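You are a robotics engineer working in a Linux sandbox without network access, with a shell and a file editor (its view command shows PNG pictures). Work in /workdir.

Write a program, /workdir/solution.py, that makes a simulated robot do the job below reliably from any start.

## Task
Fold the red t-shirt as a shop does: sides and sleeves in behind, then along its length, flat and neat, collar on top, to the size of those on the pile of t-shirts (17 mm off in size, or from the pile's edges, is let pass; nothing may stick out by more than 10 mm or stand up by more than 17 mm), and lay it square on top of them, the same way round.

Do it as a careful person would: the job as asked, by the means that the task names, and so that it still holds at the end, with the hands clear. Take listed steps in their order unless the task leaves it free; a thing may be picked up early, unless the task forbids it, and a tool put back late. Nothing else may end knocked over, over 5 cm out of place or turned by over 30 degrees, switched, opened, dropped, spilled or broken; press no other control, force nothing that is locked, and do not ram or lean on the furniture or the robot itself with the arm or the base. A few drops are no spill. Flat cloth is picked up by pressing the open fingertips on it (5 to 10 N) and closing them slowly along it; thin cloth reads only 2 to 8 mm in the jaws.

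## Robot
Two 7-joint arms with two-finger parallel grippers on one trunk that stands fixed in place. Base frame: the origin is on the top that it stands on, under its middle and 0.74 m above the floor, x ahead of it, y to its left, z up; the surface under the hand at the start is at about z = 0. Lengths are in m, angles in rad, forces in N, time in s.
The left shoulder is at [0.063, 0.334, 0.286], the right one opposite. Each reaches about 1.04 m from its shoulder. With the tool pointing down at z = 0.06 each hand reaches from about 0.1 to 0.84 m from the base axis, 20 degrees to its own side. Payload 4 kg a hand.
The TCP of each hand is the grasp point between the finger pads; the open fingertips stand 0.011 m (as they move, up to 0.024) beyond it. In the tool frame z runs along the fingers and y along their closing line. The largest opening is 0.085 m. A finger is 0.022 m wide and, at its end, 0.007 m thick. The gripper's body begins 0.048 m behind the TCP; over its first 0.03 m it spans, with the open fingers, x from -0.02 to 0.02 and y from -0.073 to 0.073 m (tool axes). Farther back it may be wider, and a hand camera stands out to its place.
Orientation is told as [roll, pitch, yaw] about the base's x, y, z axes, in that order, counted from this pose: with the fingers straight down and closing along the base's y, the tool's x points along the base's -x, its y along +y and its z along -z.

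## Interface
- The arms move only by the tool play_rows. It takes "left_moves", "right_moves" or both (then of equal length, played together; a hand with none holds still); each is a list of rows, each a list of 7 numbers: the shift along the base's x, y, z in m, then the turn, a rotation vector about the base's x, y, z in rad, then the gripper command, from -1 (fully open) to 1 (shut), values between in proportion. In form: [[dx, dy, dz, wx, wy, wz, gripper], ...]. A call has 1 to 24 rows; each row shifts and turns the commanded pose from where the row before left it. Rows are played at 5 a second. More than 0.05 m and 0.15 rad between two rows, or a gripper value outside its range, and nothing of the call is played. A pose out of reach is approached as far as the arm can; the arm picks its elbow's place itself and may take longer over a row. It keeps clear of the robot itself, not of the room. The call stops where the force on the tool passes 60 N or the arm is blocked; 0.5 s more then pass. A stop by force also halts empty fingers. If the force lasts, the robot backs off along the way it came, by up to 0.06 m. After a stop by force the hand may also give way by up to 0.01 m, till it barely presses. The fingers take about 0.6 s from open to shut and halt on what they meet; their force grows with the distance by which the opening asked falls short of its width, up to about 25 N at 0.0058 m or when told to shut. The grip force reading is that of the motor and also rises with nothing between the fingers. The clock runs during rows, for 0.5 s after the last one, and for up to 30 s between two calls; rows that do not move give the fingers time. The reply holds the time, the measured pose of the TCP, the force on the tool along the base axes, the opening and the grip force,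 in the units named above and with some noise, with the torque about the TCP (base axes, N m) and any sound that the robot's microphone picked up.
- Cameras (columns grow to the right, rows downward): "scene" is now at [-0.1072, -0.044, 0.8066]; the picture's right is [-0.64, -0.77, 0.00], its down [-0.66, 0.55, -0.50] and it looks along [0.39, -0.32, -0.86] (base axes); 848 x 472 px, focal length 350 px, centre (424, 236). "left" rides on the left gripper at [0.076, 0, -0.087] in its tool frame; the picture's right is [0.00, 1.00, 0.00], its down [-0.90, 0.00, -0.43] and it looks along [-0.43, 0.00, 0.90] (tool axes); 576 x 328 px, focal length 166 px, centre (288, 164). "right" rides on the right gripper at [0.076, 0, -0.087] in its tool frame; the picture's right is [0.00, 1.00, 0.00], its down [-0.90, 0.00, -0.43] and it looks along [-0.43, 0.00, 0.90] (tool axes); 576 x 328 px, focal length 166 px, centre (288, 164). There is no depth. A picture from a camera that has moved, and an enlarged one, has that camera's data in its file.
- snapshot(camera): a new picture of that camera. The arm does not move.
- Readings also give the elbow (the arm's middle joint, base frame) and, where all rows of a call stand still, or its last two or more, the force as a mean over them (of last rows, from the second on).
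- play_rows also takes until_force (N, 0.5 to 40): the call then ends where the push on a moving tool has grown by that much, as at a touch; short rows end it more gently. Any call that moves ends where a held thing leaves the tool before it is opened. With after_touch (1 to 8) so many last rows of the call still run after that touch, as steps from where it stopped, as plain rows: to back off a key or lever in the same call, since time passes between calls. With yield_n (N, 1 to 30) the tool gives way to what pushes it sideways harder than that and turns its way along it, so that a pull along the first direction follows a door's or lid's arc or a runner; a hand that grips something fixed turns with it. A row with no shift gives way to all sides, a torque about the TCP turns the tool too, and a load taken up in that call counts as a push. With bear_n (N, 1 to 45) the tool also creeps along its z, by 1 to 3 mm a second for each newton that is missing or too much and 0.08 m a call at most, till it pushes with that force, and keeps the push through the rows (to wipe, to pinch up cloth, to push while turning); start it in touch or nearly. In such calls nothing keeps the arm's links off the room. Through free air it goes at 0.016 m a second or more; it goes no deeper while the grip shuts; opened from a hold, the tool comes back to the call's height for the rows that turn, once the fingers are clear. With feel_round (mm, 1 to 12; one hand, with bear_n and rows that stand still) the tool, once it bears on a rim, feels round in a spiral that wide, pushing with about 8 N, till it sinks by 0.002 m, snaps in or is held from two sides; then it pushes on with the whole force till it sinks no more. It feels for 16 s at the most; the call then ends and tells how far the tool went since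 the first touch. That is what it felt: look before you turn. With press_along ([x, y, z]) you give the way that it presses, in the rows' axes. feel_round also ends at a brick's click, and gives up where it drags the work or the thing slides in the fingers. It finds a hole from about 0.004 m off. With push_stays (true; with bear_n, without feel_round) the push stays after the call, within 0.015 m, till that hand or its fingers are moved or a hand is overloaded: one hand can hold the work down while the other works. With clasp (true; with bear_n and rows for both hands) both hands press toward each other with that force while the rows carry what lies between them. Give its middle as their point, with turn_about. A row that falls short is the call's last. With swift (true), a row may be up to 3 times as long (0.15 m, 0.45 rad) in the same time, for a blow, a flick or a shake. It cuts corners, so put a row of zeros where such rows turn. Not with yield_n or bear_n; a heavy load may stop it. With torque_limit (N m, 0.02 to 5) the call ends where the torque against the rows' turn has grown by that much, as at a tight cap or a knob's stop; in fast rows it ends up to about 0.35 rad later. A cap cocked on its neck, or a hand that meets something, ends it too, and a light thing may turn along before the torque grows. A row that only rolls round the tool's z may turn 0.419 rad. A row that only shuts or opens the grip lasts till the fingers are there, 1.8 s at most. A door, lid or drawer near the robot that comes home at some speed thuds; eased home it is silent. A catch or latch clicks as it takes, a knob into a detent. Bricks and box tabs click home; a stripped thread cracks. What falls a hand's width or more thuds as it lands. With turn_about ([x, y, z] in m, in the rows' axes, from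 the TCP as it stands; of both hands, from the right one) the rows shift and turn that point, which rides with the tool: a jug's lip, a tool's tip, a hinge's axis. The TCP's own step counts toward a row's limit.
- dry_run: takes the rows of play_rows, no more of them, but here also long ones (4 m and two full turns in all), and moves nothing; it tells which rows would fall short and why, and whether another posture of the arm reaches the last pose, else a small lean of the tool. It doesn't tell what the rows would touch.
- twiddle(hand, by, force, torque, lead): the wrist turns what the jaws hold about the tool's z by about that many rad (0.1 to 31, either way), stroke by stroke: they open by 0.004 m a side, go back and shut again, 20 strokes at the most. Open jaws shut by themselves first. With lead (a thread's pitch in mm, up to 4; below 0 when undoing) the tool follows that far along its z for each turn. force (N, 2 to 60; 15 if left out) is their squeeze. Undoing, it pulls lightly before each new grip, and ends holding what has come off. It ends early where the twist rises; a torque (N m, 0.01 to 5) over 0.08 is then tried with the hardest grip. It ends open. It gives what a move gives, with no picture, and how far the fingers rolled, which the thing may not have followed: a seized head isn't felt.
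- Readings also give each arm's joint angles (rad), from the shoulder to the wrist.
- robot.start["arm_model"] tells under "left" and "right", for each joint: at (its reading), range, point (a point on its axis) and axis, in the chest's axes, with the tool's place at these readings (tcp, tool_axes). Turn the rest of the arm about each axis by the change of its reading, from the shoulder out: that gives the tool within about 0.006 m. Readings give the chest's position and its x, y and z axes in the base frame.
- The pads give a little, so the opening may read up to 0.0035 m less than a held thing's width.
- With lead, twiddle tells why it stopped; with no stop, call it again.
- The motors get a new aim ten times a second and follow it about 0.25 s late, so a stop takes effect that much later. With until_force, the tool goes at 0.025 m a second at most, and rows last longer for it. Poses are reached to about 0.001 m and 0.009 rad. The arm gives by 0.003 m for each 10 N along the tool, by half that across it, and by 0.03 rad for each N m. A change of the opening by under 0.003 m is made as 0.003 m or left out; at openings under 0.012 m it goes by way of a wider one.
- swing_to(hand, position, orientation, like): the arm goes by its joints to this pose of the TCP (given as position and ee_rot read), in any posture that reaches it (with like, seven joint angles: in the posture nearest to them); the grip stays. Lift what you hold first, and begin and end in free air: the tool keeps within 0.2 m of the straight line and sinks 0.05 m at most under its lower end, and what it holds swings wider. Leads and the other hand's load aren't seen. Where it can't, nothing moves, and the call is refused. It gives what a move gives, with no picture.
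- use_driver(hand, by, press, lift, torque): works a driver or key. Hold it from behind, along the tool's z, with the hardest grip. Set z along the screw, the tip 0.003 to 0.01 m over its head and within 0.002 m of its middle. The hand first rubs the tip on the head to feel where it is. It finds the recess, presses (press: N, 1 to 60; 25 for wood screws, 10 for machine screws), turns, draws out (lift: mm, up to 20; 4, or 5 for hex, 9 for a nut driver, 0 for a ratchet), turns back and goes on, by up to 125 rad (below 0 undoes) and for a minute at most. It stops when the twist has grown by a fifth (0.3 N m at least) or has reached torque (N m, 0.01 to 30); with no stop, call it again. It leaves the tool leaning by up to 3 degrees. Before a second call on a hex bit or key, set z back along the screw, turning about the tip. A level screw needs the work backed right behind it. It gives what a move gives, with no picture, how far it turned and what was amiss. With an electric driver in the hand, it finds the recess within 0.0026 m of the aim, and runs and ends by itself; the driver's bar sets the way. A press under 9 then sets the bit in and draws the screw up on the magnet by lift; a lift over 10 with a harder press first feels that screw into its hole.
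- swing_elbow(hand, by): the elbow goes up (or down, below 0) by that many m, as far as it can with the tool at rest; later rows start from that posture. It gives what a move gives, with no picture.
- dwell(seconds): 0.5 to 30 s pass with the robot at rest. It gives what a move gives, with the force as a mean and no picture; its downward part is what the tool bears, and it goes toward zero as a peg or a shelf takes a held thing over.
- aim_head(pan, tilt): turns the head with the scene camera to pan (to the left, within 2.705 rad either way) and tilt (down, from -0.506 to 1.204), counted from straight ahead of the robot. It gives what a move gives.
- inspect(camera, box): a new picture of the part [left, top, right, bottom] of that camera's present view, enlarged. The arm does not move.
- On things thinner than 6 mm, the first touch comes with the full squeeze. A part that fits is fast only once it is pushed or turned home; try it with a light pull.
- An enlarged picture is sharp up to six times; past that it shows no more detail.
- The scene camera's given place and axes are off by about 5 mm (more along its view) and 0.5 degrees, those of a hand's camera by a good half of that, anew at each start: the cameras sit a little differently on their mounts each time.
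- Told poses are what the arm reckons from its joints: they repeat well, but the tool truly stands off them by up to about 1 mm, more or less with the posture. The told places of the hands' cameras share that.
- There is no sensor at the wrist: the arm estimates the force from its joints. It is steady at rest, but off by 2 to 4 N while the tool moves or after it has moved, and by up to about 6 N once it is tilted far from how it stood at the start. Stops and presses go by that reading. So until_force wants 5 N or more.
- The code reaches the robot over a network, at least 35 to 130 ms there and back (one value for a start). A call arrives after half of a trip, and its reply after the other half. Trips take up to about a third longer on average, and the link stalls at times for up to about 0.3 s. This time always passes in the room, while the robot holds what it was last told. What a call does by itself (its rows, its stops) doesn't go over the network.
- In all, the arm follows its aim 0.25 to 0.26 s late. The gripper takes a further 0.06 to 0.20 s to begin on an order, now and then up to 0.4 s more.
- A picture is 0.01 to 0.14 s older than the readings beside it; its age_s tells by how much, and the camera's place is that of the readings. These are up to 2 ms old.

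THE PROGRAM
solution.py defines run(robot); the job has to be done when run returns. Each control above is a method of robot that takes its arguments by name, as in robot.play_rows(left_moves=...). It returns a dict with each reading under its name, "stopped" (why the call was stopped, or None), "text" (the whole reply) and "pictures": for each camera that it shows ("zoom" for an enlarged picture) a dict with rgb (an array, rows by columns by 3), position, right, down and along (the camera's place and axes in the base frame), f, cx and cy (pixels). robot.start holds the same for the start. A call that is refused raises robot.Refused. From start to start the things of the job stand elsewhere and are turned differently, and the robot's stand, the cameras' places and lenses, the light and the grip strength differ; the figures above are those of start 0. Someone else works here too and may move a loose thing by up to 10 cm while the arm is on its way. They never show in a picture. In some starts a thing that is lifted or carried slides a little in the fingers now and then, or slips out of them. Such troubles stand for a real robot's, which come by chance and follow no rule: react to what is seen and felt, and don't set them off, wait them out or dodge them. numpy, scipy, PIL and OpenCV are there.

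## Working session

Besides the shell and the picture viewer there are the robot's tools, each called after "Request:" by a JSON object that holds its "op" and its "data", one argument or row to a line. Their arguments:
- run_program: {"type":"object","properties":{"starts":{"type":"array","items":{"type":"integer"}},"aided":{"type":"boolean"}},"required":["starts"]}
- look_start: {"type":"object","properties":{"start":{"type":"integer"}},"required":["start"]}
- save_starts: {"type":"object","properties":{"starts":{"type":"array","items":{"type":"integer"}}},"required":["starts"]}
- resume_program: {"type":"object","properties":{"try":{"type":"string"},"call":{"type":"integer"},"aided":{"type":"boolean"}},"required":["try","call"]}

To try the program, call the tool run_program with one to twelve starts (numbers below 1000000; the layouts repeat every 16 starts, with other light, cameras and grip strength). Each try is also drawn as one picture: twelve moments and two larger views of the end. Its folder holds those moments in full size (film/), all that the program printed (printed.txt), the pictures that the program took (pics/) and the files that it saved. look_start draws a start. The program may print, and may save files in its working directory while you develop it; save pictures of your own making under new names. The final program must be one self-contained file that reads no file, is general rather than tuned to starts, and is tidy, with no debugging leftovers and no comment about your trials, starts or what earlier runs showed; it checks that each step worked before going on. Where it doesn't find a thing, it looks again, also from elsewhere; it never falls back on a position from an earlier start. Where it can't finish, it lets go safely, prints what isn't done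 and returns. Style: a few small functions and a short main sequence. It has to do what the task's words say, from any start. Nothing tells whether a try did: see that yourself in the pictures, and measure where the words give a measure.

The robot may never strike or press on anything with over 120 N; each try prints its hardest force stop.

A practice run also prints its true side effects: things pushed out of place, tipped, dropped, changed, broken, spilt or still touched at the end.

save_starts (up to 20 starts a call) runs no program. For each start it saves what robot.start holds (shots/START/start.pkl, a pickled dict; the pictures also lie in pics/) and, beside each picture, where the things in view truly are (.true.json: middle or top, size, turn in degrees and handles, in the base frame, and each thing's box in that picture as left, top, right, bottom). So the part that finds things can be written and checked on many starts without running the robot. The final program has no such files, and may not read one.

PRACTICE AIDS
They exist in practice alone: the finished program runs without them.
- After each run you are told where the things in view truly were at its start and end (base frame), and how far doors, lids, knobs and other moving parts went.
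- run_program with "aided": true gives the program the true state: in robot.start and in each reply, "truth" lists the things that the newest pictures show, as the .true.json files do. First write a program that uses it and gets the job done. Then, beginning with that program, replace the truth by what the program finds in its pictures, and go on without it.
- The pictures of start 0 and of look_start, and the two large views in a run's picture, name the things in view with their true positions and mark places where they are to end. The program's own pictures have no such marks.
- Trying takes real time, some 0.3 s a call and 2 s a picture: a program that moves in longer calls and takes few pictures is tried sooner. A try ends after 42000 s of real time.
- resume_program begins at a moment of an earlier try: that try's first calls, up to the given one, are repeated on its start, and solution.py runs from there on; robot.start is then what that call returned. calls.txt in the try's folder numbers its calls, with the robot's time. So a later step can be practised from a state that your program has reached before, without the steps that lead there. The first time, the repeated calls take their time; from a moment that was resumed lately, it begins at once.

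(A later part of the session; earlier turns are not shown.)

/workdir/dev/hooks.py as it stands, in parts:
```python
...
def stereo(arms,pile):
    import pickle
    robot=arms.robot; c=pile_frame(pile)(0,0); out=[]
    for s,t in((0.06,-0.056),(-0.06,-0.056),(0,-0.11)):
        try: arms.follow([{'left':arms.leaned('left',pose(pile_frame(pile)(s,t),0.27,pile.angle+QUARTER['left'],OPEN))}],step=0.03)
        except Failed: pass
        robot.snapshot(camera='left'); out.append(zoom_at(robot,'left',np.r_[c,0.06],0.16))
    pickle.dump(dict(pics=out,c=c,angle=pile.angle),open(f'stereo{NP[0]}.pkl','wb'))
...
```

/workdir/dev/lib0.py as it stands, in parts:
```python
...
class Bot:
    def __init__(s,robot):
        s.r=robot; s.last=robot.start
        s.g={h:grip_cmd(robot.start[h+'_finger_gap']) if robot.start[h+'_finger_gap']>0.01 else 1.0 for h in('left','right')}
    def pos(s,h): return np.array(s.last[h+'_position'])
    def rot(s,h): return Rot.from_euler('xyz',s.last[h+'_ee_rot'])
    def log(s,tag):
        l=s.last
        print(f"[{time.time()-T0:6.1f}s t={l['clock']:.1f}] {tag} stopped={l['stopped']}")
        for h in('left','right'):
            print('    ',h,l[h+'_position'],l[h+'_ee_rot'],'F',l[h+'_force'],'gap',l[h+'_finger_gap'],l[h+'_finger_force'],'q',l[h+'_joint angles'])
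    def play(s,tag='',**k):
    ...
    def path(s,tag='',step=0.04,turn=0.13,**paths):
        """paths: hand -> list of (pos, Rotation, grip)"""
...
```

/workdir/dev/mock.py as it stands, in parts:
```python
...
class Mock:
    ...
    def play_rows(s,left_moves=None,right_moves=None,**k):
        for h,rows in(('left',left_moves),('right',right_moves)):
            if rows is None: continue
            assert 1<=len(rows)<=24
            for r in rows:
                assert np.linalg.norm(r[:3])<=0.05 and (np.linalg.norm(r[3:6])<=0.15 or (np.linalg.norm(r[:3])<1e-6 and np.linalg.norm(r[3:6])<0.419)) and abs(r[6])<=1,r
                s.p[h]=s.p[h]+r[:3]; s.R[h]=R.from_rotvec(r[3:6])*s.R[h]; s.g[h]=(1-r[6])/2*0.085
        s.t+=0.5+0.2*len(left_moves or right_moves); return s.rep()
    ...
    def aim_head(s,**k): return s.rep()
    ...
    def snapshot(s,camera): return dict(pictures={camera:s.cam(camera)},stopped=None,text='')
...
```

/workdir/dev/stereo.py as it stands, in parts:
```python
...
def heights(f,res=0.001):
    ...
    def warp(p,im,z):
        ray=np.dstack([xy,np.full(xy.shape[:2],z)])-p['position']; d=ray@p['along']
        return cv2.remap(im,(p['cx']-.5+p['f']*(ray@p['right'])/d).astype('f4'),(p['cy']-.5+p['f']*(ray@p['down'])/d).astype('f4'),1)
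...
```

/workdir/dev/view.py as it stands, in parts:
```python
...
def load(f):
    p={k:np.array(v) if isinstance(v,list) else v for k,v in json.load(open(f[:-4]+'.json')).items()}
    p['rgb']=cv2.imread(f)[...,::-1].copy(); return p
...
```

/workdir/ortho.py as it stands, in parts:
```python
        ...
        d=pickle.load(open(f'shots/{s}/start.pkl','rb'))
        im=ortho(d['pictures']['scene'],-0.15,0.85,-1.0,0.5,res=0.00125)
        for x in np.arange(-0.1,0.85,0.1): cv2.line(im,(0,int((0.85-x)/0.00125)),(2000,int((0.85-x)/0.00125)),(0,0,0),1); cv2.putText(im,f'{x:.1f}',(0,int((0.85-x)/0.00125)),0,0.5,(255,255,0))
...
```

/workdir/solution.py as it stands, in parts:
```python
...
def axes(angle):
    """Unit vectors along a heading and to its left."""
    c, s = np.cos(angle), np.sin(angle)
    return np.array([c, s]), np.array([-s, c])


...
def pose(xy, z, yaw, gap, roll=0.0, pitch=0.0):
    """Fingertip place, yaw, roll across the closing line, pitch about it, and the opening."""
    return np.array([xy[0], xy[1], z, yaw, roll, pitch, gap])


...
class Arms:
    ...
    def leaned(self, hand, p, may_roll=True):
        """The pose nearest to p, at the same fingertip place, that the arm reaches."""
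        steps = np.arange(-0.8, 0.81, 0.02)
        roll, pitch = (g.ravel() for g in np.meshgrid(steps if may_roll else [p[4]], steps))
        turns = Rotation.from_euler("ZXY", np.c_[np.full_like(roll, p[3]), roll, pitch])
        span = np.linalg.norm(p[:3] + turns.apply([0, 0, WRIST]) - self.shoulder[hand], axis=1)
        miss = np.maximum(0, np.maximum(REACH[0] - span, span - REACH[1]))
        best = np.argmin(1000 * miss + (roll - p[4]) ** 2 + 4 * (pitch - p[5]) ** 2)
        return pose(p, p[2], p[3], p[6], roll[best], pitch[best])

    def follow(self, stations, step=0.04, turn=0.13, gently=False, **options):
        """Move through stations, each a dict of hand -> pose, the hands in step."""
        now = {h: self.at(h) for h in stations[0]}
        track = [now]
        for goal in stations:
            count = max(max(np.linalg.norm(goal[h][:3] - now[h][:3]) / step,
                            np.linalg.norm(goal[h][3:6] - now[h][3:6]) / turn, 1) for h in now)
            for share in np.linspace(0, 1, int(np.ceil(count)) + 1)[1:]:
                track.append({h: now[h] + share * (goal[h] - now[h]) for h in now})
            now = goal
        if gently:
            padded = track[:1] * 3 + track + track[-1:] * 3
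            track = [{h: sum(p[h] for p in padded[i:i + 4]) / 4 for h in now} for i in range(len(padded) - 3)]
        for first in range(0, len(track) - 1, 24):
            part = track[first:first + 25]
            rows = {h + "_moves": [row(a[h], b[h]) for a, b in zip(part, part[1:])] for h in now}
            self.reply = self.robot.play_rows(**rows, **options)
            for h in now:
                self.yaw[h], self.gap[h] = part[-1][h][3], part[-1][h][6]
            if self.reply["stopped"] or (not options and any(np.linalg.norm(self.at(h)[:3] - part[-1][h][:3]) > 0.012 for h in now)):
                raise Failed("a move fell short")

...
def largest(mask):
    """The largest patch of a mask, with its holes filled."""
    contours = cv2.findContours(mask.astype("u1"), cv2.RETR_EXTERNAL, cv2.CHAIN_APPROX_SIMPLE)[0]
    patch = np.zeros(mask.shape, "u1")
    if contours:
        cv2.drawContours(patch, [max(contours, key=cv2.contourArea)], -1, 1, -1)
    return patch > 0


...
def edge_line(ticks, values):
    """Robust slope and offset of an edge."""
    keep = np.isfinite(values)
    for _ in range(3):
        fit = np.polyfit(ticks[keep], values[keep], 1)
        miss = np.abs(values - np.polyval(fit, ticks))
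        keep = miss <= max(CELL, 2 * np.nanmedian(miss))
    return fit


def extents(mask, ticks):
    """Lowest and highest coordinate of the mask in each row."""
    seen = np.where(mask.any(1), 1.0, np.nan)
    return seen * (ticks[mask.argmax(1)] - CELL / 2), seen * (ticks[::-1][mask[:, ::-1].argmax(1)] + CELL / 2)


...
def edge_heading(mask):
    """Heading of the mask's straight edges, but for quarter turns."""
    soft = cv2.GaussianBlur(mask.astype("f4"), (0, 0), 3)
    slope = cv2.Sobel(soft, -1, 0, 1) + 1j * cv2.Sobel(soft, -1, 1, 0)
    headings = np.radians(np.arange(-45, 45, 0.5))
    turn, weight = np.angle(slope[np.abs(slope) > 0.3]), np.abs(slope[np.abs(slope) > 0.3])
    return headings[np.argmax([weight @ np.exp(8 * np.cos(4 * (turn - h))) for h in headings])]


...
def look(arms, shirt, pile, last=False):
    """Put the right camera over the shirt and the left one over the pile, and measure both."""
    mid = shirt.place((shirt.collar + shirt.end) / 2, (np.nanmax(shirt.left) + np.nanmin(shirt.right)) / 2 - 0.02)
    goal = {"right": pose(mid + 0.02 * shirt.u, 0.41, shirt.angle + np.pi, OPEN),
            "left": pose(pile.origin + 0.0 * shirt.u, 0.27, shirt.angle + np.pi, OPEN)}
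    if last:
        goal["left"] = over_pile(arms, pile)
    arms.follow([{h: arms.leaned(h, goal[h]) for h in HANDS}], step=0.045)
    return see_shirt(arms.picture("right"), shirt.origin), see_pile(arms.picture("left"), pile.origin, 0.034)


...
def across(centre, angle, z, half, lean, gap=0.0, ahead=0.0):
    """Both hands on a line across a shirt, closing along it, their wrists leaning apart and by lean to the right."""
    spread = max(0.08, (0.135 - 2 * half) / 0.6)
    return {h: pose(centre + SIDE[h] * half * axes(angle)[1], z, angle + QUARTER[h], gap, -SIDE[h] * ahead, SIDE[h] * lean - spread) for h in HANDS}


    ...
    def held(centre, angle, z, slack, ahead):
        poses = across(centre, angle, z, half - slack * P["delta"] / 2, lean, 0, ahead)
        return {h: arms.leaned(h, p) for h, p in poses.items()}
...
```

View /tmp/m.png

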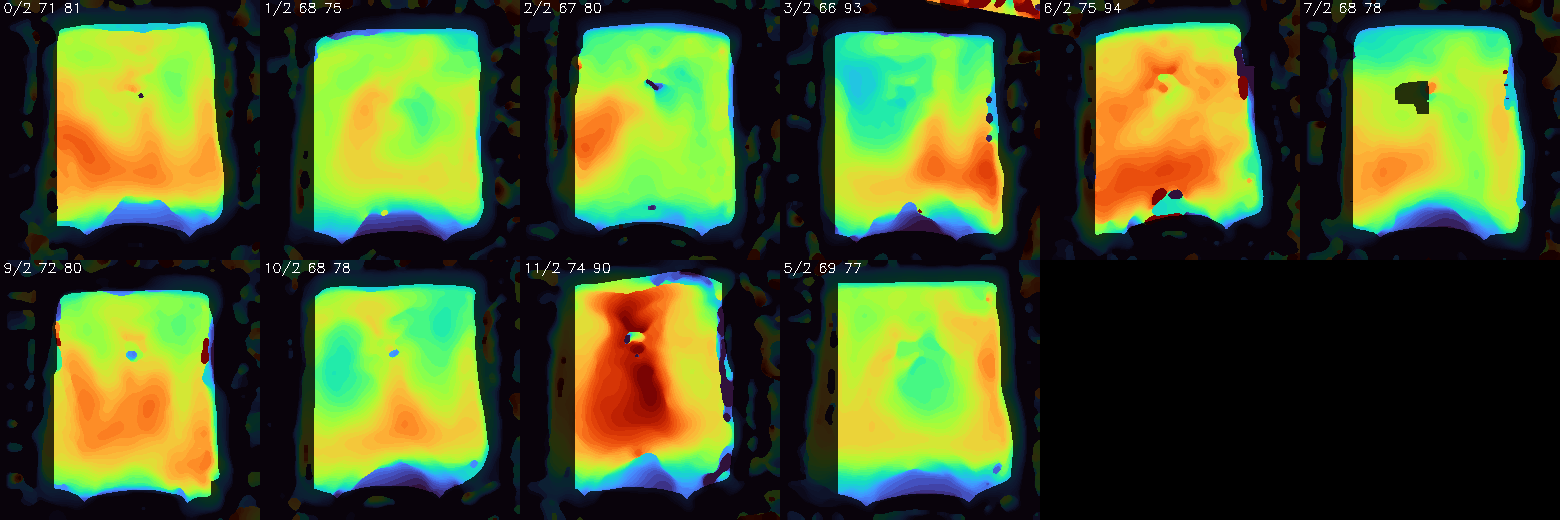

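```bash
cd /workdir; cat > dev/core.py <<'E'
"""Fold the red t-shirt as a shop does and lay it on the pile.

The shirt stays face up. For each fold both hands pinch the fold line, lift it until the flap hangs
free and lay the shirt down on the flap: first the two sides, then the lower half, onto the pile.
In a shirt's own axes, s runs from the collar to the hem and t to the left of that.
"""
from types import SimpleNamespace

import cv2
import numpy as np
from scipy.optimize import least_squares
from scipy.spatial.transform import Rotation

HANDS = ("left", "right")
SIDE = {"left": 1, "right": -1}
FACING = {"left": 1.5 * np.pi, "right": 0.5 * np.pi}  # yaws with the cameras on the outer sides
SHOULDER = {"left": np.array([0.06, 0.33, 0.286]), "right": np.array([0.06, -0.33, 0.286])}
REACH = (0.255, 0.722)       # usable distance from shoulder to wrist
TIP = 0.024                  # shut fingertips beyond the TCP
WRIST = 0.334                # wrist joint behind the fingertips
OPEN = 0.085
AHEAD = np.array([0.35, 0])  # middle of the area that is searched
CELL = 0.002                 # cell size of the views from above
FLAT = 0.005                 # height of a shirt that lies on the table

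P = dict(early=0, delta=0.025, offA=0.006, inA=0.04, tH=0.010, tS=0.008, dL=0.01, inset=0.03, gapC=0.07, drag=0.01, roll=0, crease=0, dragB=0.015)


class Failed(Exception):
    """The job cannot be finished."""


class Disturbed(Failed):
    """The shirt was moved or slipped, so the step has to begin with a new look."""


def axes(angle):
    """Unit vectors along a heading and to its left."""
    c, s = np.cos(angle), np.sin(angle)
    return np.array([c, s]), np.array([-s, c])


# ---------------------------------------------------------------- moving

def pose(xy, z, yaw, gap, roll=0.0, pitch=0.0):
    """Fingertip place, yaw, roll across the closing line, pitch about it, and the opening."""
    return np.array([xy[0], xy[1], z, yaw, roll, pitch, gap])


def turn_of(p):
    return Rotation.from_euler("ZXY", p[3:6])


def row(a, b):
    """The row that leads from one pose to the next."""
    shift = b[:3] + turn_of(b).apply([0, 0, TIP]) - a[:3] - turn_of(a).apply([0, 0, TIP])
    turn = (turn_of(b) * turn_of(a).inv()).as_rotvec()
    return [float(x) for x in (*shift, *turn, np.clip(1 - 2 * b[6] / OPEN, -1, 1))]


def leaned(hand, p, may_roll=True):
    """The pose nearest to p, at the same fingertip place, that the arm reaches."""
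    steps = np.arange(-0.8, 0.81, 0.02)
    roll, pitch = (g.ravel() for g in np.meshgrid(steps if may_roll else [p[4]], steps))
    turns = Rotation.from_euler("ZXY", np.c_[np.full_like(roll, p[3]), roll, pitch])
    span = np.linalg.norm(p[:3] + turns.apply([0, 0, WRIST]) - SHOULDER[hand], axis=1)
    miss = np.maximum(0, np.maximum(REACH[0] - span, span - REACH[1]))
    best = np.argmin(1000 * miss + (roll - p[4]) ** 2 + 4 * (pitch - p[5]) ** 2)
    return pose(p, p[2], p[3], p[6], roll[best], pitch[best])


def reachable(poses):
    return {h: leaned(h, p) for h, p in poses.items()}


def across(centre, angle, z, half, gap, lean, ahead=0.0):
    """Both hands on a line across a shirt, closing along it, their wrists leaning apart and by lean to the right."""
    apart = max(0.08, (0.135 - 2 * half) / 0.6)
    return {h: pose(centre + SIDE[h] * half * axes(angle)[1], z, angle + FACING[h], gap, -SIDE[h] * ahead, SIDE[h] * lean - apart)
            for h in HANDS}


def roomiest_lean(places):
    """The least lean that keeps the wrists within reach and the cameras off the shoulders at all these places."""
    def cramp(hand, p):
        span = np.linalg.norm(p[:3] + turn_of(p).apply([0, 0, WRIST]) - SHOULDER[hand])
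        camera = p[:3] + turn_of(p).apply([-0.076, 0, 0.111]) - SHOULDER[hand]
        room = np.linalg.norm([*camera[:2], max(0, camera[2])])
        return max(0, span - REACH[1]) + 0.05 * max(0, REACH[0] - span) + max(0, 0.09 - room)
    return min(np.arange(-0.5, 0.51, 0.02),
               key=lambda lean: abs(lean) + 100 * sum(cramp(h, p) for place in places for h, p in across(*place, 0, lean).items()))


class Arms:
    """The robot with its latest readings."""

    def __init__(self, robot):
        self.robot = robot
        self.reply = robot.start
        self.yaw = {h: robot.start[h + "_ee_rot"][2] for h in HANDS}
        self.gap = {h: robot.start[h + "_finger_gap"] for h in HANDS}
        self.mount = {}

    def at(self, hand):
        turn = Rotation.from_euler("xyz", self.reply[hand + "_ee_rot"])
        tip = np.array(self.reply[hand + "_position"]) - turn.apply([0, 0, TIP])
        yaw, roll, pitch = turn.as_euler("ZXY")
        yaw += 2 * np.pi * round((self.yaw[hand] - yaw) / (2 * np.pi))
        return pose(tip, tip[2], yaw, self.gap[hand], roll, pitch)

    def holds(self, hand):
        """How thick the cloth between the shut fingers is, allowing for the give of the pads."""
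        return self.reply[hand + "_finger_gap"] + 4.5e-5 * self.reply[hand + "_finger_force"]

    def play(self, track, **options):
        rows = {h + "_moves": [row(a[h], b[h]) for a, b in zip(track, track[1:])] for h in track[0]}
        self.reply = self.robot.play_rows(**rows, **options)
        for h, p in track[-1].items():
            self.yaw[h], self.gap[h] = p[3], p[6]

    def follow(self, stations, step=0.045, turn=0.13, gently=False, within=0.015):
        """Move through stations, each a dict of hand -> pose, the hands in step."""
        track = [{h: self.at(h) for h in stations[0]}]
        for goal in stations:
            now = track[-1]
            count = max(max(np.linalg.norm(goal[h][:3] - now[h][:3]) / step, np.linalg.norm(goal[h][3:6] - now[h][3:6]) / turn, 1) for h in now)
            track += [{h: now[h] + share * (goal[h] - now[h]) for h in now} for share in np.linspace(0, 1, int(np.ceil(count)) + 1)[1:]]
        if gently:
            padded = track[:1] * 3 + track + track[-1:] * 3
            track = [{h: sum(p[h] for p in padded[i:i + 4]) / 4 for h in track[0]} for i in range(len(padded) - 3)]
        for first in range(0, len(track) - 1, 24):
            self.play(track[first:first + 25])
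            if self.reply["stopped"]:
                raise Disturbed(f"a move was stopped: {self.reply['stopped']}")
        if any(np.linalg.norm(self.at(h)[:3] - p[:3]) > within for h, p in track[-1].items()):
            raise Failed("a hand could not reach its place")

    def picture(self, camera):
        return remounted(self.robot.snapshot(camera=camera)["pictures"][camera], self.mount.get(camera, np.zeros(6)))


# ---------------------------------------------------------------- seeing

def remounted(picture, error):
    """The picture with its camera shifted and turned, in its own axes, by error."""
    frame = np.column_stack([picture[k] for k in ("right", "down", "along")])
    right, down, along = (frame @ Rotation.from_rotvec(error[3:]).as_matrix()).T
    return dict(picture, position=picture["position"] + frame @ error[:3], right=right, down=down, along=along)


def pixel(picture, points):
    ray = points - picture["position"]
    scale = picture["f"] / np.maximum(ray @ picture["along"], 1e-6)
    return np.array([picture["cx"] + scale * (ray @ picture["right"]), picture["cy"] + scale * (ray @ picture["down"])])


def view_from_above(picture, origin, angle, z, half):
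    """The plane at height z as a square picture about origin, rows along angle, with the table as white."""
    ticks = np.arange(-half, half + CELL / 2, CELL)
    u, n = axes(angle)
    xy = origin + ticks[:, None, None] * u + ticks[None, :, None] * n
    where = (pixel(picture, np.dstack([xy, np.full(xy.shape[:2], z)])) - 0.5).astype("f4")
    rgb = cv2.GaussianBlur(cv2.remap(picture["rgb"], *where, cv2.INTER_LINEAR).astype("f4"), (0, 0), 0.8) + 1
    light = rgb.sum(-1)
    return rgb / np.median(rgb[light >= np.percentile(light, 85)], axis=0), ticks


def redness(rgb):
    return (rgb[..., 0] - 2 * rgb[..., 1] + rgb[..., 2]) / (rgb.max(-1) + 0.08) * (rgb[..., 0] > 1.2 * rgb[..., 2])


def blueness(rgb):
    return np.minimum(rgb[..., 2] - rgb[..., 0], 3 * (rgb[..., 2] - rgb[..., 1])) / (rgb.max(-1) + 0.08)


def largest(mask):
    """The largest patch of a mask, with its holes filled."""
    contours = cv2.findContours(mask.astype("u1"), cv2.RETR_EXTERNAL, cv2.CHAIN_APPROX_SIMPLE)[0]
    patch = np.zeros(mask.shape, "u1")
    if contours:
        cv2.drawContours(patch, [max(contours, key=cv2.contourArea)], -1, 1, -1)
    return patch > 0


def grown(mask, cells):
    return cv2.dilate(mask.astype("u1"), cv2.getStructuringElement(cv2.MORPH_ELLIPSE, (2 * cells + 1,) * 2)) > 0


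def garment(rgb, colour):
    """Masks of a shirt of that colour and of the print on it, or None."""
    value = colour(rgb)
    smooth = cv2.GaussianBlur(value, (0, 0), 1.2)
    tone = np.sort(smooth, axis=None)[-int(0.01 / CELL ** 2)]
    core = largest(~grown(~grown(~grown(smooth < 0.75 * tone, 2), 5), 2))
    if tone < 0.25 or not core.any():
        return None
    cloth = grown(core, 3) & (value > 0.3 * tone)
    inside = largest(~grown(~grown(cloth, 8), 9))
    yellow = (rgb[..., 1] > 1.2 * np.median(rgb[core, 1])) & (rgb[..., 1] > rgb[..., 2])
    star = largest(inside & ~cloth & yellow)
    return (largest(cloth | grown(star, 2) & inside), star) if star.sum() * CELL ** 2 > 0.0008 else None


def cells(mask, ticks):
    return ticks[np.argwhere(mask)]


def extents(mask, ticks):
    """Lowest and highest coordinate of the mask in each row."""
    seen = np.where(mask.any(1), 1.0, np.nan)
    return seen * (ticks[mask.argmax(1)] - CELL / 2), seen * (ticks[::-1][mask[:, ::-1].argmax(1)] + CELL / 2)


def edge_line(ticks, values):
    """Robust slope and offset of an edge."""
    keep = np.isfinite(values)
    for _ in range(3):
        fit = np.polyfit(ticks[keep], values[keep], 1)
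        miss = np.abs(values - np.polyval(fit, ticks))
        keep = miss <= max(CELL, 2 * np.nanmedian(miss))
    return fit


def edge_heading(mask):
    """Heading of the mask's straight edges, but for quarter turns."""
    soft = cv2.GaussianBlur(mask.astype("f4"), (0, 0), 3)
    slope = cv2.Sobel(soft, -1, 0, 1) + 1j * cv2.Sobel(soft, -1, 1, 0)
    slope = slope[np.abs(slope) > 0.3]
    return max(np.radians(np.arange(-45, 45, 0.5)), key=lambda a: np.abs(slope) @ np.exp(8 * np.cos(4 * (np.angle(slope) - a))))


def spot(picture, colour, z):
    """Where the print of a shirt is and the rough heading from its collar to its hem, or None."""
    rgb, ticks = view_from_above(picture, AHEAD, 0.0, z, 0.65)
    found = garment(rgb, colour)
    if found is None:
        return None
    middle = cells(found[1], ticks).mean(0)
    points = cells(found[0], ticks) - middle

    def hemward(angle):
        s, t = (points @ axis for axis in axes(angle))
        return s[np.abs(t) < 0.06].max() if colour is redness else -s.mean()
    angle = max(edge_heading(found[0]) + np.pi / 2 * np.arange(-1, 3), key=hemward)
    return SimpleNamespace(origin=AHEAD + middle, angle=angle, z=z, colour=colour, area=found[1].sum() * CELL ** 2)


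def outline(picture, thing, origin, angle, z):
    """The edges of a shirt in the given axes, or None."""
    rgb, ticks = view_from_above(picture, origin, angle, z, 0.33)
    found = garment(rgb, thing.colour)
    if found is None:
        return None
    right, left = extents(found[0], ticks)
    near, far = extents(found[0].T, ticks)
    u, n = axes(angle)
    return SimpleNamespace(origin=origin, angle=angle, z=thing.z, colour=thing.colour, u=u, n=n, ticks=ticks, left=left, right=right,
                           near=near, far=far, rgb=rgb, points=cells(found[0], ticks),
                           collar=np.nanmin(near[np.abs(ticks) < 0.08]), end=np.nanmedian(far[np.abs(ticks) < 0.07]),
                           place=lambda s, t: origin + s * u + t * n)


def measure(picture, thing):
    """The outline of the red shirt about its print, or of the pile about its middle, or None."""
    shirt = spot(picture, thing.colour, thing.z)
    if shirt is None:
        return None
    folded = thing.colour is blueness
    origin, angle, star = shirt.origin, shirt.angle, shirt.origin
    for _ in range(3):
        shirt = outline(picture, thing, origin, angle, thing.z - 0.007 * folded)
        if shirt is None or shirt.end - shirt.collar < 0.15:
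            return None
        straight = (shirt.ticks < shirt.end - 0.025) & (shirt.ticks > (shirt.collar + 0.05 if folded else 0.06))
        if straight.sum() < 20:
            return None
        sides = [edge_line(shirt.ticks[straight], edge[straight]) for edge in (shirt.left, shirt.right)]
        angle += np.arctan((sides[0][0] + sides[1][0]) / 2)
        if folded:
            origin = shirt.place((shirt.collar + shirt.end) / 2, (sides[0][1] + sides[1][1]) / 2)
    shirt.star, shirt.length, shirt.width = star, shirt.end - shirt.collar, sides[0][1] - sides[1][1]
    return shirt


# ---------------------------------------------------------------- looking

def search(arms, colour, z):
    """Find a shirt with any camera, from new places as long as it is not seen."""
    for x, y, pan in ((None, None, None), (0.3, 0.3, 0.0), (0.45, 0.4, 0.7), (0.45, 0.15, -0.7)):
        if x is not None:
            arms.follow([reachable({h: pose((x, SIDE[h] * y), 0.35, arms.at(h)[3], OPEN) for h in HANDS})], within=1)
            arms.robot.aim_head(pan=pan, tilt=1.05)
        for camera in ("scene", *HANDS):
            found = spot(arms.picture(camera), colour, z)
            if found:
                return found
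    raise Failed("the red shirt was not found" if colour is redness else "the pile was not found")


def fit_mount(views, z, sure):
    """How a camera truly sits on its hand, and where the print is that it saw from several poses."""
    def misses(x):
        seen = [pixel(remounted(picture, x[:6]), x[6:]) - pixel(picture, np.r_[origin, z]) for picture, origin in views]
        return np.r_[np.ravel(seen) / 0.3, x[:3] / 0.002, x[3:6] / 0.004, (x[8] - z) / sure]
    fit = least_squares(misses, np.r_[np.zeros(6), views[0][1], z])
    return (fit.x[:6], fit.x[6:]) if np.abs(fit.fun).max() < 4 else None


def survey(arms):
    """Find the shirt and the pile; views with the hands turned both ways tell the cameras' errors and the pile's height."""
    things = {"right": search(arms, redness, FLAT), "left": search(arms, blueness, 0.04)}
    heading = things["right"].angle
    for _ in range(3):
        views = {h: [] for h in HANDS}
        for turn, aside in ((0, 0.02), (0, -0.08), (np.pi, -0.08), (np.pi, 0.02)):
            arms.follow([reachable({h: pose(things[h].origin + aside * axes(heading)[1], z, heading + turn, OPEN)
                                    for h, z in (("left", 0.27), ("right", 0.41))})], within=1)
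            for h in HANDS:
                picture = arms.robot.snapshot(camera=h)["pictures"][h]
                found = spot(picture, things[h].colour, things[h].z)
                if found:
                    views[h].append((picture, found.origin))
                    things[h] = found
        fits = {h: fit_mount(views[h], things[h].z, sure) for h, sure in (("left", 0.05), ("right", 0.001)) if len(views[h]) > 2}
        if all(fits.get(h) for h in HANDS):
            arms.mount = {h: fits[h][0] for h in HANDS}
            things["left"].z = fits["left"][1][2]
            return things["right"], things["left"]
    raise Failed("the shirt and the pile could not be measured")


def look(arms, shirt, pile, turn=np.pi):
    """Put the right camera over the shirt and the left one over the pile, and measure both."""
    for _ in range(5):
        arms.follow([reachable({"right": pose(shirt.origin + 0.075 * axes(shirt.angle)[0], 0.41, shirt.angle + np.pi, OPEN),
                                "left": pose(pile.origin, 0.27, shirt.angle + turn, OPEN)})], within=1)
        seen = [measure(arms.picture(h), thing) for h, thing in (("right", shirt), ("left", pile))]
        if all(new and np.linalg.norm(new.origin - old.origin) < 0.06 for new, old in zip(seen, (shirt, pile))):
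            return seen
        shirt, pile = (new or search(arms, old.colour, old.z) for new, old in zip(seen, (shirt, pile)))
    raise Failed("the shirt and the pile could not be measured")


def in_place(arms, thing):
    """Whether a camera sees the print where it was."""
    for camera, within in (("right", 0.012), ("left", 0.012), ("scene", 0.025)):
        found = spot(arms.picture(camera), thing.colour, thing.z)
        if found and np.linalg.norm(found.origin - thing.star) < within:
            return True
    return False


# ---------------------------------------------------------------- handling cloth

def pinch(arms, shirt, spots, gap, least):
    """Press the open fingertips on the cloth and close them along it, until all its layers are held."""
    arms.follow([reachable({h: pose(p, 0.1, p[3], gap, 0, p[5]) for h, p in spots.items()})])
    if not in_place(arms, shirt):
        note(arms, "MOVED")
    hands = list(spots)
    for _ in range(4):
        low = 0.008 - 0.1 * (gap - 0.04)
        arms.follow([{h: pose(spots[h], low + 0.011 * abs(np.sin(spots[h][5])), spots[h][3], gap, 0, spots[h][5]) for h in hands}], step=0.03)
        gaps = [gap] * 5 + [*np.linspace(gap, 0.013, 4), 0]
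        arms.play([{h: np.r_[arms.at(h)[:6], g] for h in hands} for g in gaps], bear_n=10, press_along=[0, 0, -1])
        hands = [h for h in spots if arms.holds(h) < least]
        if not hands:
            return
        arms.follow([{h: arms.at(h) + [0, 0, up, 0, 0, 0, g] for h in hands} for up, g in ((0.002, 0.02), (0.02, gap))])
        gap = min(gap + 0.008, 0.08)
    raise Failed("the cloth could not be pinched up")


def carry(arms, stations, **options):
    arms.follow([reachable(s) for s in stations], step=0.025, within=0.03, **options)
    if min(arms.holds(h) for h in HANDS) < 0.002:
        raise Disturbed("the shirt slipped out of the fingers")


def let_go(arms, outward, gap):
    now = {h: arms.at(h) for h in HANDS}
    arms.follow([{h: p + [0, 0, 0, 0, 0, 0, gap] for h, p in now.items()},
                 reachable({h: p + [*(0.01 * outward), 0.06, 0, 0, 0, gap] for h, p in now.items()})], step=0.02, within=1)


def fold_side(arms, shirt, line, way, outward):
    """Pinch at t = line(s, hand) by the hem and the shoulder, and carry along way(hand), a list of (shift in t, height)."""
    spots = {h: leaned(h, pose(shirt.place(s, line(s, h)), FLAT, shirt.angle + np.pi, 0), may_roll=False)
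             for h, s in (("left", shirt.end - 0.022), ("right", shirt.collar + 0.055))}
    pinch(arms, shirt, spots, 0.04, 0.0034)
    paths = [[pose(p[:2] + t * shirt.n, z + 0.011 * abs(np.sin(p[5])), p[3], 0, 0, p[5]) for t, z in way(h)] for h, p in spots.items()]
    carry(arms, [dict(zip(spots, pair)) for pair in zip(*paths)])
    let_go(arms, outward * shirt.n, 0.02)


def strip_widths(pile):
    """Width to fold to at each hand; the cloth spreads a little in the last fold."""
    return {"left": pile.width - P["tH"], "right": pile.width - P["tS"]}


def fold_left_side(arms, shirt, pile):
    width = strip_widths(pile)
    flap = np.nanmax(shirt.left) - pile.width / 2 - 0.015
    room = min((pile.place(*point) - shirt.origin) @ shirt.n for point in pile.points[::20]) - pile.width / 2 - 0.04
    back = np.clip(flap + 0.035 - room, P["inA"], 0.13)
    note(arms, "back %.3f flap %.3f" % (back, flap))
    way = [(-0.3 * back, 0.08), (-back, flap + 0.025), (-back, flap + 0.005), (flap - back - 0.025, 0.03), (flap - back + 0.035, 0.012)]
    fold_side(arms, shirt, lambda s, h: width[h] / 2 - P["offA"], lambda h: way, 1)


def fold_right_side(arms, shirt, pile):
    width = strip_widths(pile)
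    part = (shirt.ticks > shirt.collar + 0.05) & (shirt.ticks < shirt.end - 0.02)
    edge = edge_line(shirt.ticks[part], shirt.left[part])

    def way(hand):
        """Up and over about the first fold, as a page is turned, then back."""
        hinge, radius = width[hand] - 0.01, width[hand] - 0.025
        arc = [(hinge - radius * np.cos(a), FLAT + radius * np.sin(a)) for a in np.radians([25, 50, 70, 88])]
        return arc + [(hinge - 0.02, radius - 0.005), (0.04, 0.03), (0.01 - P["dragB"], 0.012)]
    fold_side(arms, shirt, lambda s, h: np.polyval(edge, s) - width[h], way, -1)


def fold_onto_pile(arms, shirt, pile):
    gap = P["gapC"]
    s = shirt.collar + pile.length + P["dL"]
    near = np.abs(shirt.ticks - s) < 0.015
    left, right = np.nanmedian(shirt.left[near]), np.nanmedian(shirt.right[near])
    centre, half = shirt.place(s, (left + right) / 2), (left - right) / 2 - P["inset"]
    narrow, hang, top = max(half - P["delta"] / 2, 0.035), pile.length - gap / 2 + 0.01, pile.z + 0.002
    end = pile.length / 2 - 0.55 * gap + 0.004
    start = end - hang + 0.015 - P["drag"]
    lift = [(centre, shirt.angle, z, w) for z, w in ((0.04, half), (0.13, narrow), (top + hang + 0.025, narrow))]
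    lay = [(pile.place(s, 0), pile.angle, top + z, w) for s, z, w in (
        (start, hang + 0.025, narrow), (start, hang, narrow), (start + 0.035, hang - 0.025, narrow),
        (end - 0.1, 0.115, narrow), (end - 0.025, 0.04, half), (end, 0.02, half))]
    lean = roomiest_lean(lift + lay)
    spots = across(centre, shirt.angle, FLAT, half, 0, lean)
    arms.follow([reachable({h: pose(arms.at(h), 0.27, spots[h][3], OPEN) for h in HANDS})], within=1)
    if P["crease"]:
        pat(arms, shirt, [(s, (left + right) / 2, (left - right) / 2 - 0.012, 0.06, 0.006) for s in np.linspace(shirt.collar + 0.07, shirt.end - 0.05, 4)])
    pinch(arms, shirt, spots, gap, 0.0062)
    carry(arms, [across(*place, 0, lean) for place in lift], gently=True)
    carry(arms, [across(*lay[0], 0, lean)], turn=0.07, gently=True)
    if not in_place(arms, pile):
        note(arms, "PILE MOVED")
    carry(arms, [across(*place, 0, lean, ahead * P["roll"]) for place, ahead in zip(lay[1:], (0, 0, 0.3, 1, 1))], gently=True)
    let_go(arms, pile.u, 0.025)


def pat(arms, thing, places):
    """Press the fingertips down at (s, t, half the hands' spacing, opening, height)."""
    lean = roomiest_lean([(thing.place(s, t), thing.angle, z, half) for s, t, half, _, z in places])
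    for s, t, half, gap, z in places:
        at = lambda up: reachable(across(thing.place(s, t), thing.angle, z + up + 0.011 * abs(np.sin(lean)), half, gap, lean))
        arms.follow([at(0.05)], within=1)
        arms.follow([at(0), at(0)], step=0.02, within=1)
        arms.follow([at(0.05)], step=0.025, within=1)
        note(arms, "pat %.3f %.3f" % (s, half), True)


def look_at_packet(arms, pile):
    arms.follow([reachable({h: pose(arms.at(h), 0.16, arms.at(h)[3], OPEN, 0, arms.at(h)[5]) for h in HANDS}),
                 reachable({h: pose(pile.place(0, t), 0.27, pile.angle + FACING[h], OPEN) for h, t in (("left", -0.076), ("right", -0.35))})], within=1)
    return outline(arms.picture("left"), SimpleNamespace(colour=redness, z=pile.z + 0.03), pile.origin, pile.angle, pile.z + 0.015)


def note(*a):
    pass


def run(robot):
    arms = Arms(robot)
    shirt, pile = survey(arms)
    shirt, pile = look(arms, shirt, pile)
    fold_left_side(arms, shirt, pile)
    shirt, pile = look(arms, shirt, pile)
    fold_right_side(arms, shirt, pile)
    shirt, pile = look(arms, shirt, pile)
    fold_onto_pile(arms, shirt, pile)
    look_at_packet(arms, pile)
    z = pile.z
    pat(arms, pile, [(0.09, 0, 0.07, 0, z + 0.01), (0.02, 0, 0.07, 0.05, z + 0.01), (-0.04, 0, 0.07, 0.05, z + 0.012), (-0.025, 0, 0.035, 0.05, z + 0.012)])
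    look_at_packet(arms, pile)
    stereo(arms, pile)
    return arms, shirt, pile
E
python3 - <<'E'
import pickle,numpy as np,sys,cv2,glob,json,os,time
os.chdir('/workdir'); sys.path.insert(0,'dev')
from core import *
ks=sorted(int(os.path.basename(d)) for d in glob.glob('shots/*')); out=[]; t0=time.time()
for k in ks:
    s=pickle.load(open(f'shots/{k}/start.pkl','rb')); p=s['pictures']['scene']
    th={t['name']:t for t in json.load(open(f'shots/{k%16}/pics/000_scene.true.json'))['things']}
    r=th['red t-shirt']; b=th['folded blue t-shirt']
    o=np.array(r['own_corners']); hem=(o[0]+o[1])[:2]/2; neck=np.array(r['neck'][:2]); ang=np.arctan2(*(hem-neck)[::-1]); u,n=axes(ang)
    a=spot(p,redness,FLAT); c=spot(p,blueness,.04)
    if a is None or c is None: print(k,'none',a is None,c is None); continue
    pa=np.radians(b['yaw']-90); pu,pn=axes(pa)
    m=measure(p,c); ms=measure(p,a)
    out.append([k,*(1000*np.array([(a.origin-neck)@u,(a.origin-neck)@n])),np.degrees(a.angle-ang),a.area*1e4,*(1000*np.array([(c.origin-b['centre'][:2])@pu,(c.origin-b['centre'][:2])@pn])),np.degrees(c.angle-pa),c.area*1e4,m.width*1e3,m.length*1e3,ms.width*1e3,ms.end*1e3])
    for h in HANDS:
        for col,z,ref in((redness,FLAT,a),(blueness,.04,c)):
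            f=spot(s['pictures'][h],col,z)
            if f and np.linalg.norm(f.origin-ref.origin)>.03: print(k,h,col.__name__,'off',np.round(f.origin-ref.origin,3),round(f.area*1e4))
A=np.array(out); np.set_printoptions(precision=1,suppress=True,linewidth=150); print(len(A),time.time()-t0); print(np.percentile(A[:,1:],[0,10,50,90,100],axis=0))
E
```

```text
5 none False True
7 none False True
9 none False True
10 none False TrueTraceback (most recent call last):
  File "<stdin>", line 14, in <module>
AttributeError: 'NoneType' object has no attribute 'width'
```

```bash
cd /workdir; cat > /tmp/dbg.py <<'E'
import pickle,numpy as np,sys,cv2,glob,json,os,time
os.chdir('/workdir'); sys.path.insert(0,'dev')
from core import *
T=[]
for k in (5,7,9,10,12,142):
    s=pickle.load(open(f'shots/{k}/start.pkl','rb')); p=s['pictures']['scene']
    th={t['name']:t for t in json.load(open(f'shots/{k%16}/pics/000_scene.true.json'))['things']}; b=th['folded blue t-shirt']
    rgb,t=view_from_above(p,AHEAD,0,.04,.65); value=blueness(rgb)
    smooth = cv2.GaussianBlur(value, (0, 0), 1.2); tone = np.sort(smooth, axis=None)[-int(0.01 / CELL ** 2)]
    core = largest(~grown(~grown(~grown(smooth < 0.75 * tone, 2), 5), 2))
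    i,j=((np.array(b['centre'][:2])-AHEAD+.65)/CELL).astype(int); c=lambda x:x[i-75:i+75,j-75:j+75]
    print(k,tone); g=garment(rgb,blueness); g3=lambda x:np.dstack([c(x)*1.]*3)
    T.append(np.vstack([c(rgb)[...,::-1]*.9,g3(value/tone),g3(core),g3(g[0]*.5+g[1]*.5 if g else core*0)]))
cv2.imwrite('/tmp/m.png',cv2.resize(np.clip(np.hstack(T)*255,0,255).astype('u1'),None,fx=1.3,fy=1.3))
E
python3 /tmp/dbg.py
```

```text
5 0.45463935
7 0.4202797
9 0.44743434
10 0.44813114
12 0.37427226
142 0.34671807
```

View /tmp/m.png

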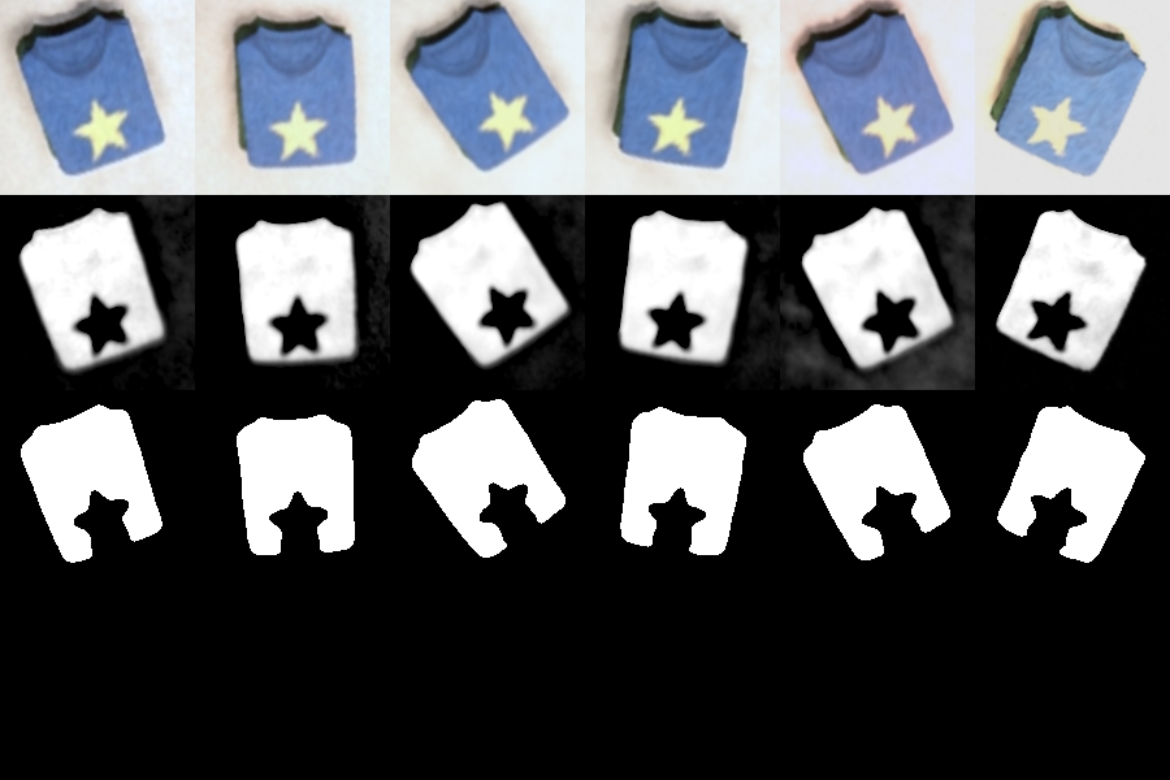

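```bash
cd /workdir; python3 - <<'E'
import re
s=open('dev/core.py').read()
old=s[s.index("    core = largest(~grown(~grown(~grown(smooth"):s.index("    inside = largest(~grown(~grown(cloth, 8), 9))")]
new='''    core = largest(~grown(smooth < 0.7 * tone, 2))
    if tone < 0.25 or not core.any():
        return None
    hull = cv2.fillConvexPoly(np.zeros(core.shape, "u1"), cv2.convexHull(cv2.findNonZero(core.astype("u1"))), 1)
    cloth = grown(hull, 6) & (value > 0.35 * tone)
'''
s=s.replace(old,new); open('dev/core.py','w').write(s)
E
cat > dev/vis.py <<'E'
import pickle,numpy as np,sys,cv2,glob,json,os,time
os.chdir('/workdir'); sys.path.insert(0,'dev')
from core import *
ks=sorted(int(os.path.basename(d)) for d in glob.glob('shots/*')); out=[]; t0=time.time()
for k in ks:
    s=pickle.load(open(f'shots/{k}/start.pkl','rb')); p=s['pictures']['scene']
    th={t['name']:t for t in json.load(open(f'shots/{k%16}/pics/000_scene.true.json'))['things']}
    r=th['red t-shirt']; b=th['folded blue t-shirt']
    o=np.array(r['own_corners']); hem=(o[0]+o[1])[:2]/2; neck=np.array(r['neck'][:2]); ang=np.arctan2(*(hem-neck)[::-1]); u,n=axes(ang)
    a=spot(p,redness,FLAT); c=spot(p,blueness,.04)
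    if a is None or c is None: print(k,'none',a is None,c is None); continue
    pa=np.radians(b['yaw']-90); pu,pn=axes(pa)
    m=measure(p,c); ms=measure(p,a)
    if not m or not ms: print(k,'no measure',m is None,ms is None); continue
    out.append([k,*(1000*np.array([(a.origin-neck)@u,(a.origin-neck)@n])),np.degrees(a.angle-ang),*(1000*np.array([(c.origin-b['centre'][:2])@pu,(c.origin-b['centre'][:2])@pn])),np.degrees(c.angle-pa),m.width*1e3,m.length*1e3,ms.width*1e3,ms.end*1e3])
    for h in HANDS:
        for col,z,ref in((redness,FLAT,a),(blueness,.04,c)):
            f=spot(s['pictures'][h],col,z)
            if f and np.linalg.norm(f.origin-ref.origin)>.035: print(k,h,col.__name__,'off',np.round(f.origin-ref.origin,3))
A=np.array(out); np.set_printoptions(precision=1,suppress=True,linewidth=150); print(len(A),time.time()-t0); print(np.percentile(A[:,1:],[0,10,50,90,100],axis=0))
for j in range(1,A.shape[1]):
    d=abs(A[:,j]-np.median(A[:,j])); 
    if d.max()>20: print(j,A[d>20][:,[0,j]].tolist())
E
python3 dev/vis.py
```

```text
56 45.405667304992676
[[145.  -13.7  -0.9  27.1 -14.1   0.5 172.  218.  324.3 271. ]
 [147.1  -8.4  -0.7  43.1  -9.6   1.  176.2 222.  328.2 275. ]
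 [156.2   0.8  -0.   52.5  -1.8   1.5 178.5 224.  332.  279. ]
 [165.1   7.5   0.4  60.9   6.3   2.  180.8 229.  336.  283. ]
 [169.1  11.3   0.9  67.7  10.2   2.  184.6 230.  340.  287. ]]
4 [[6.0, 27.08741901626419]]
```

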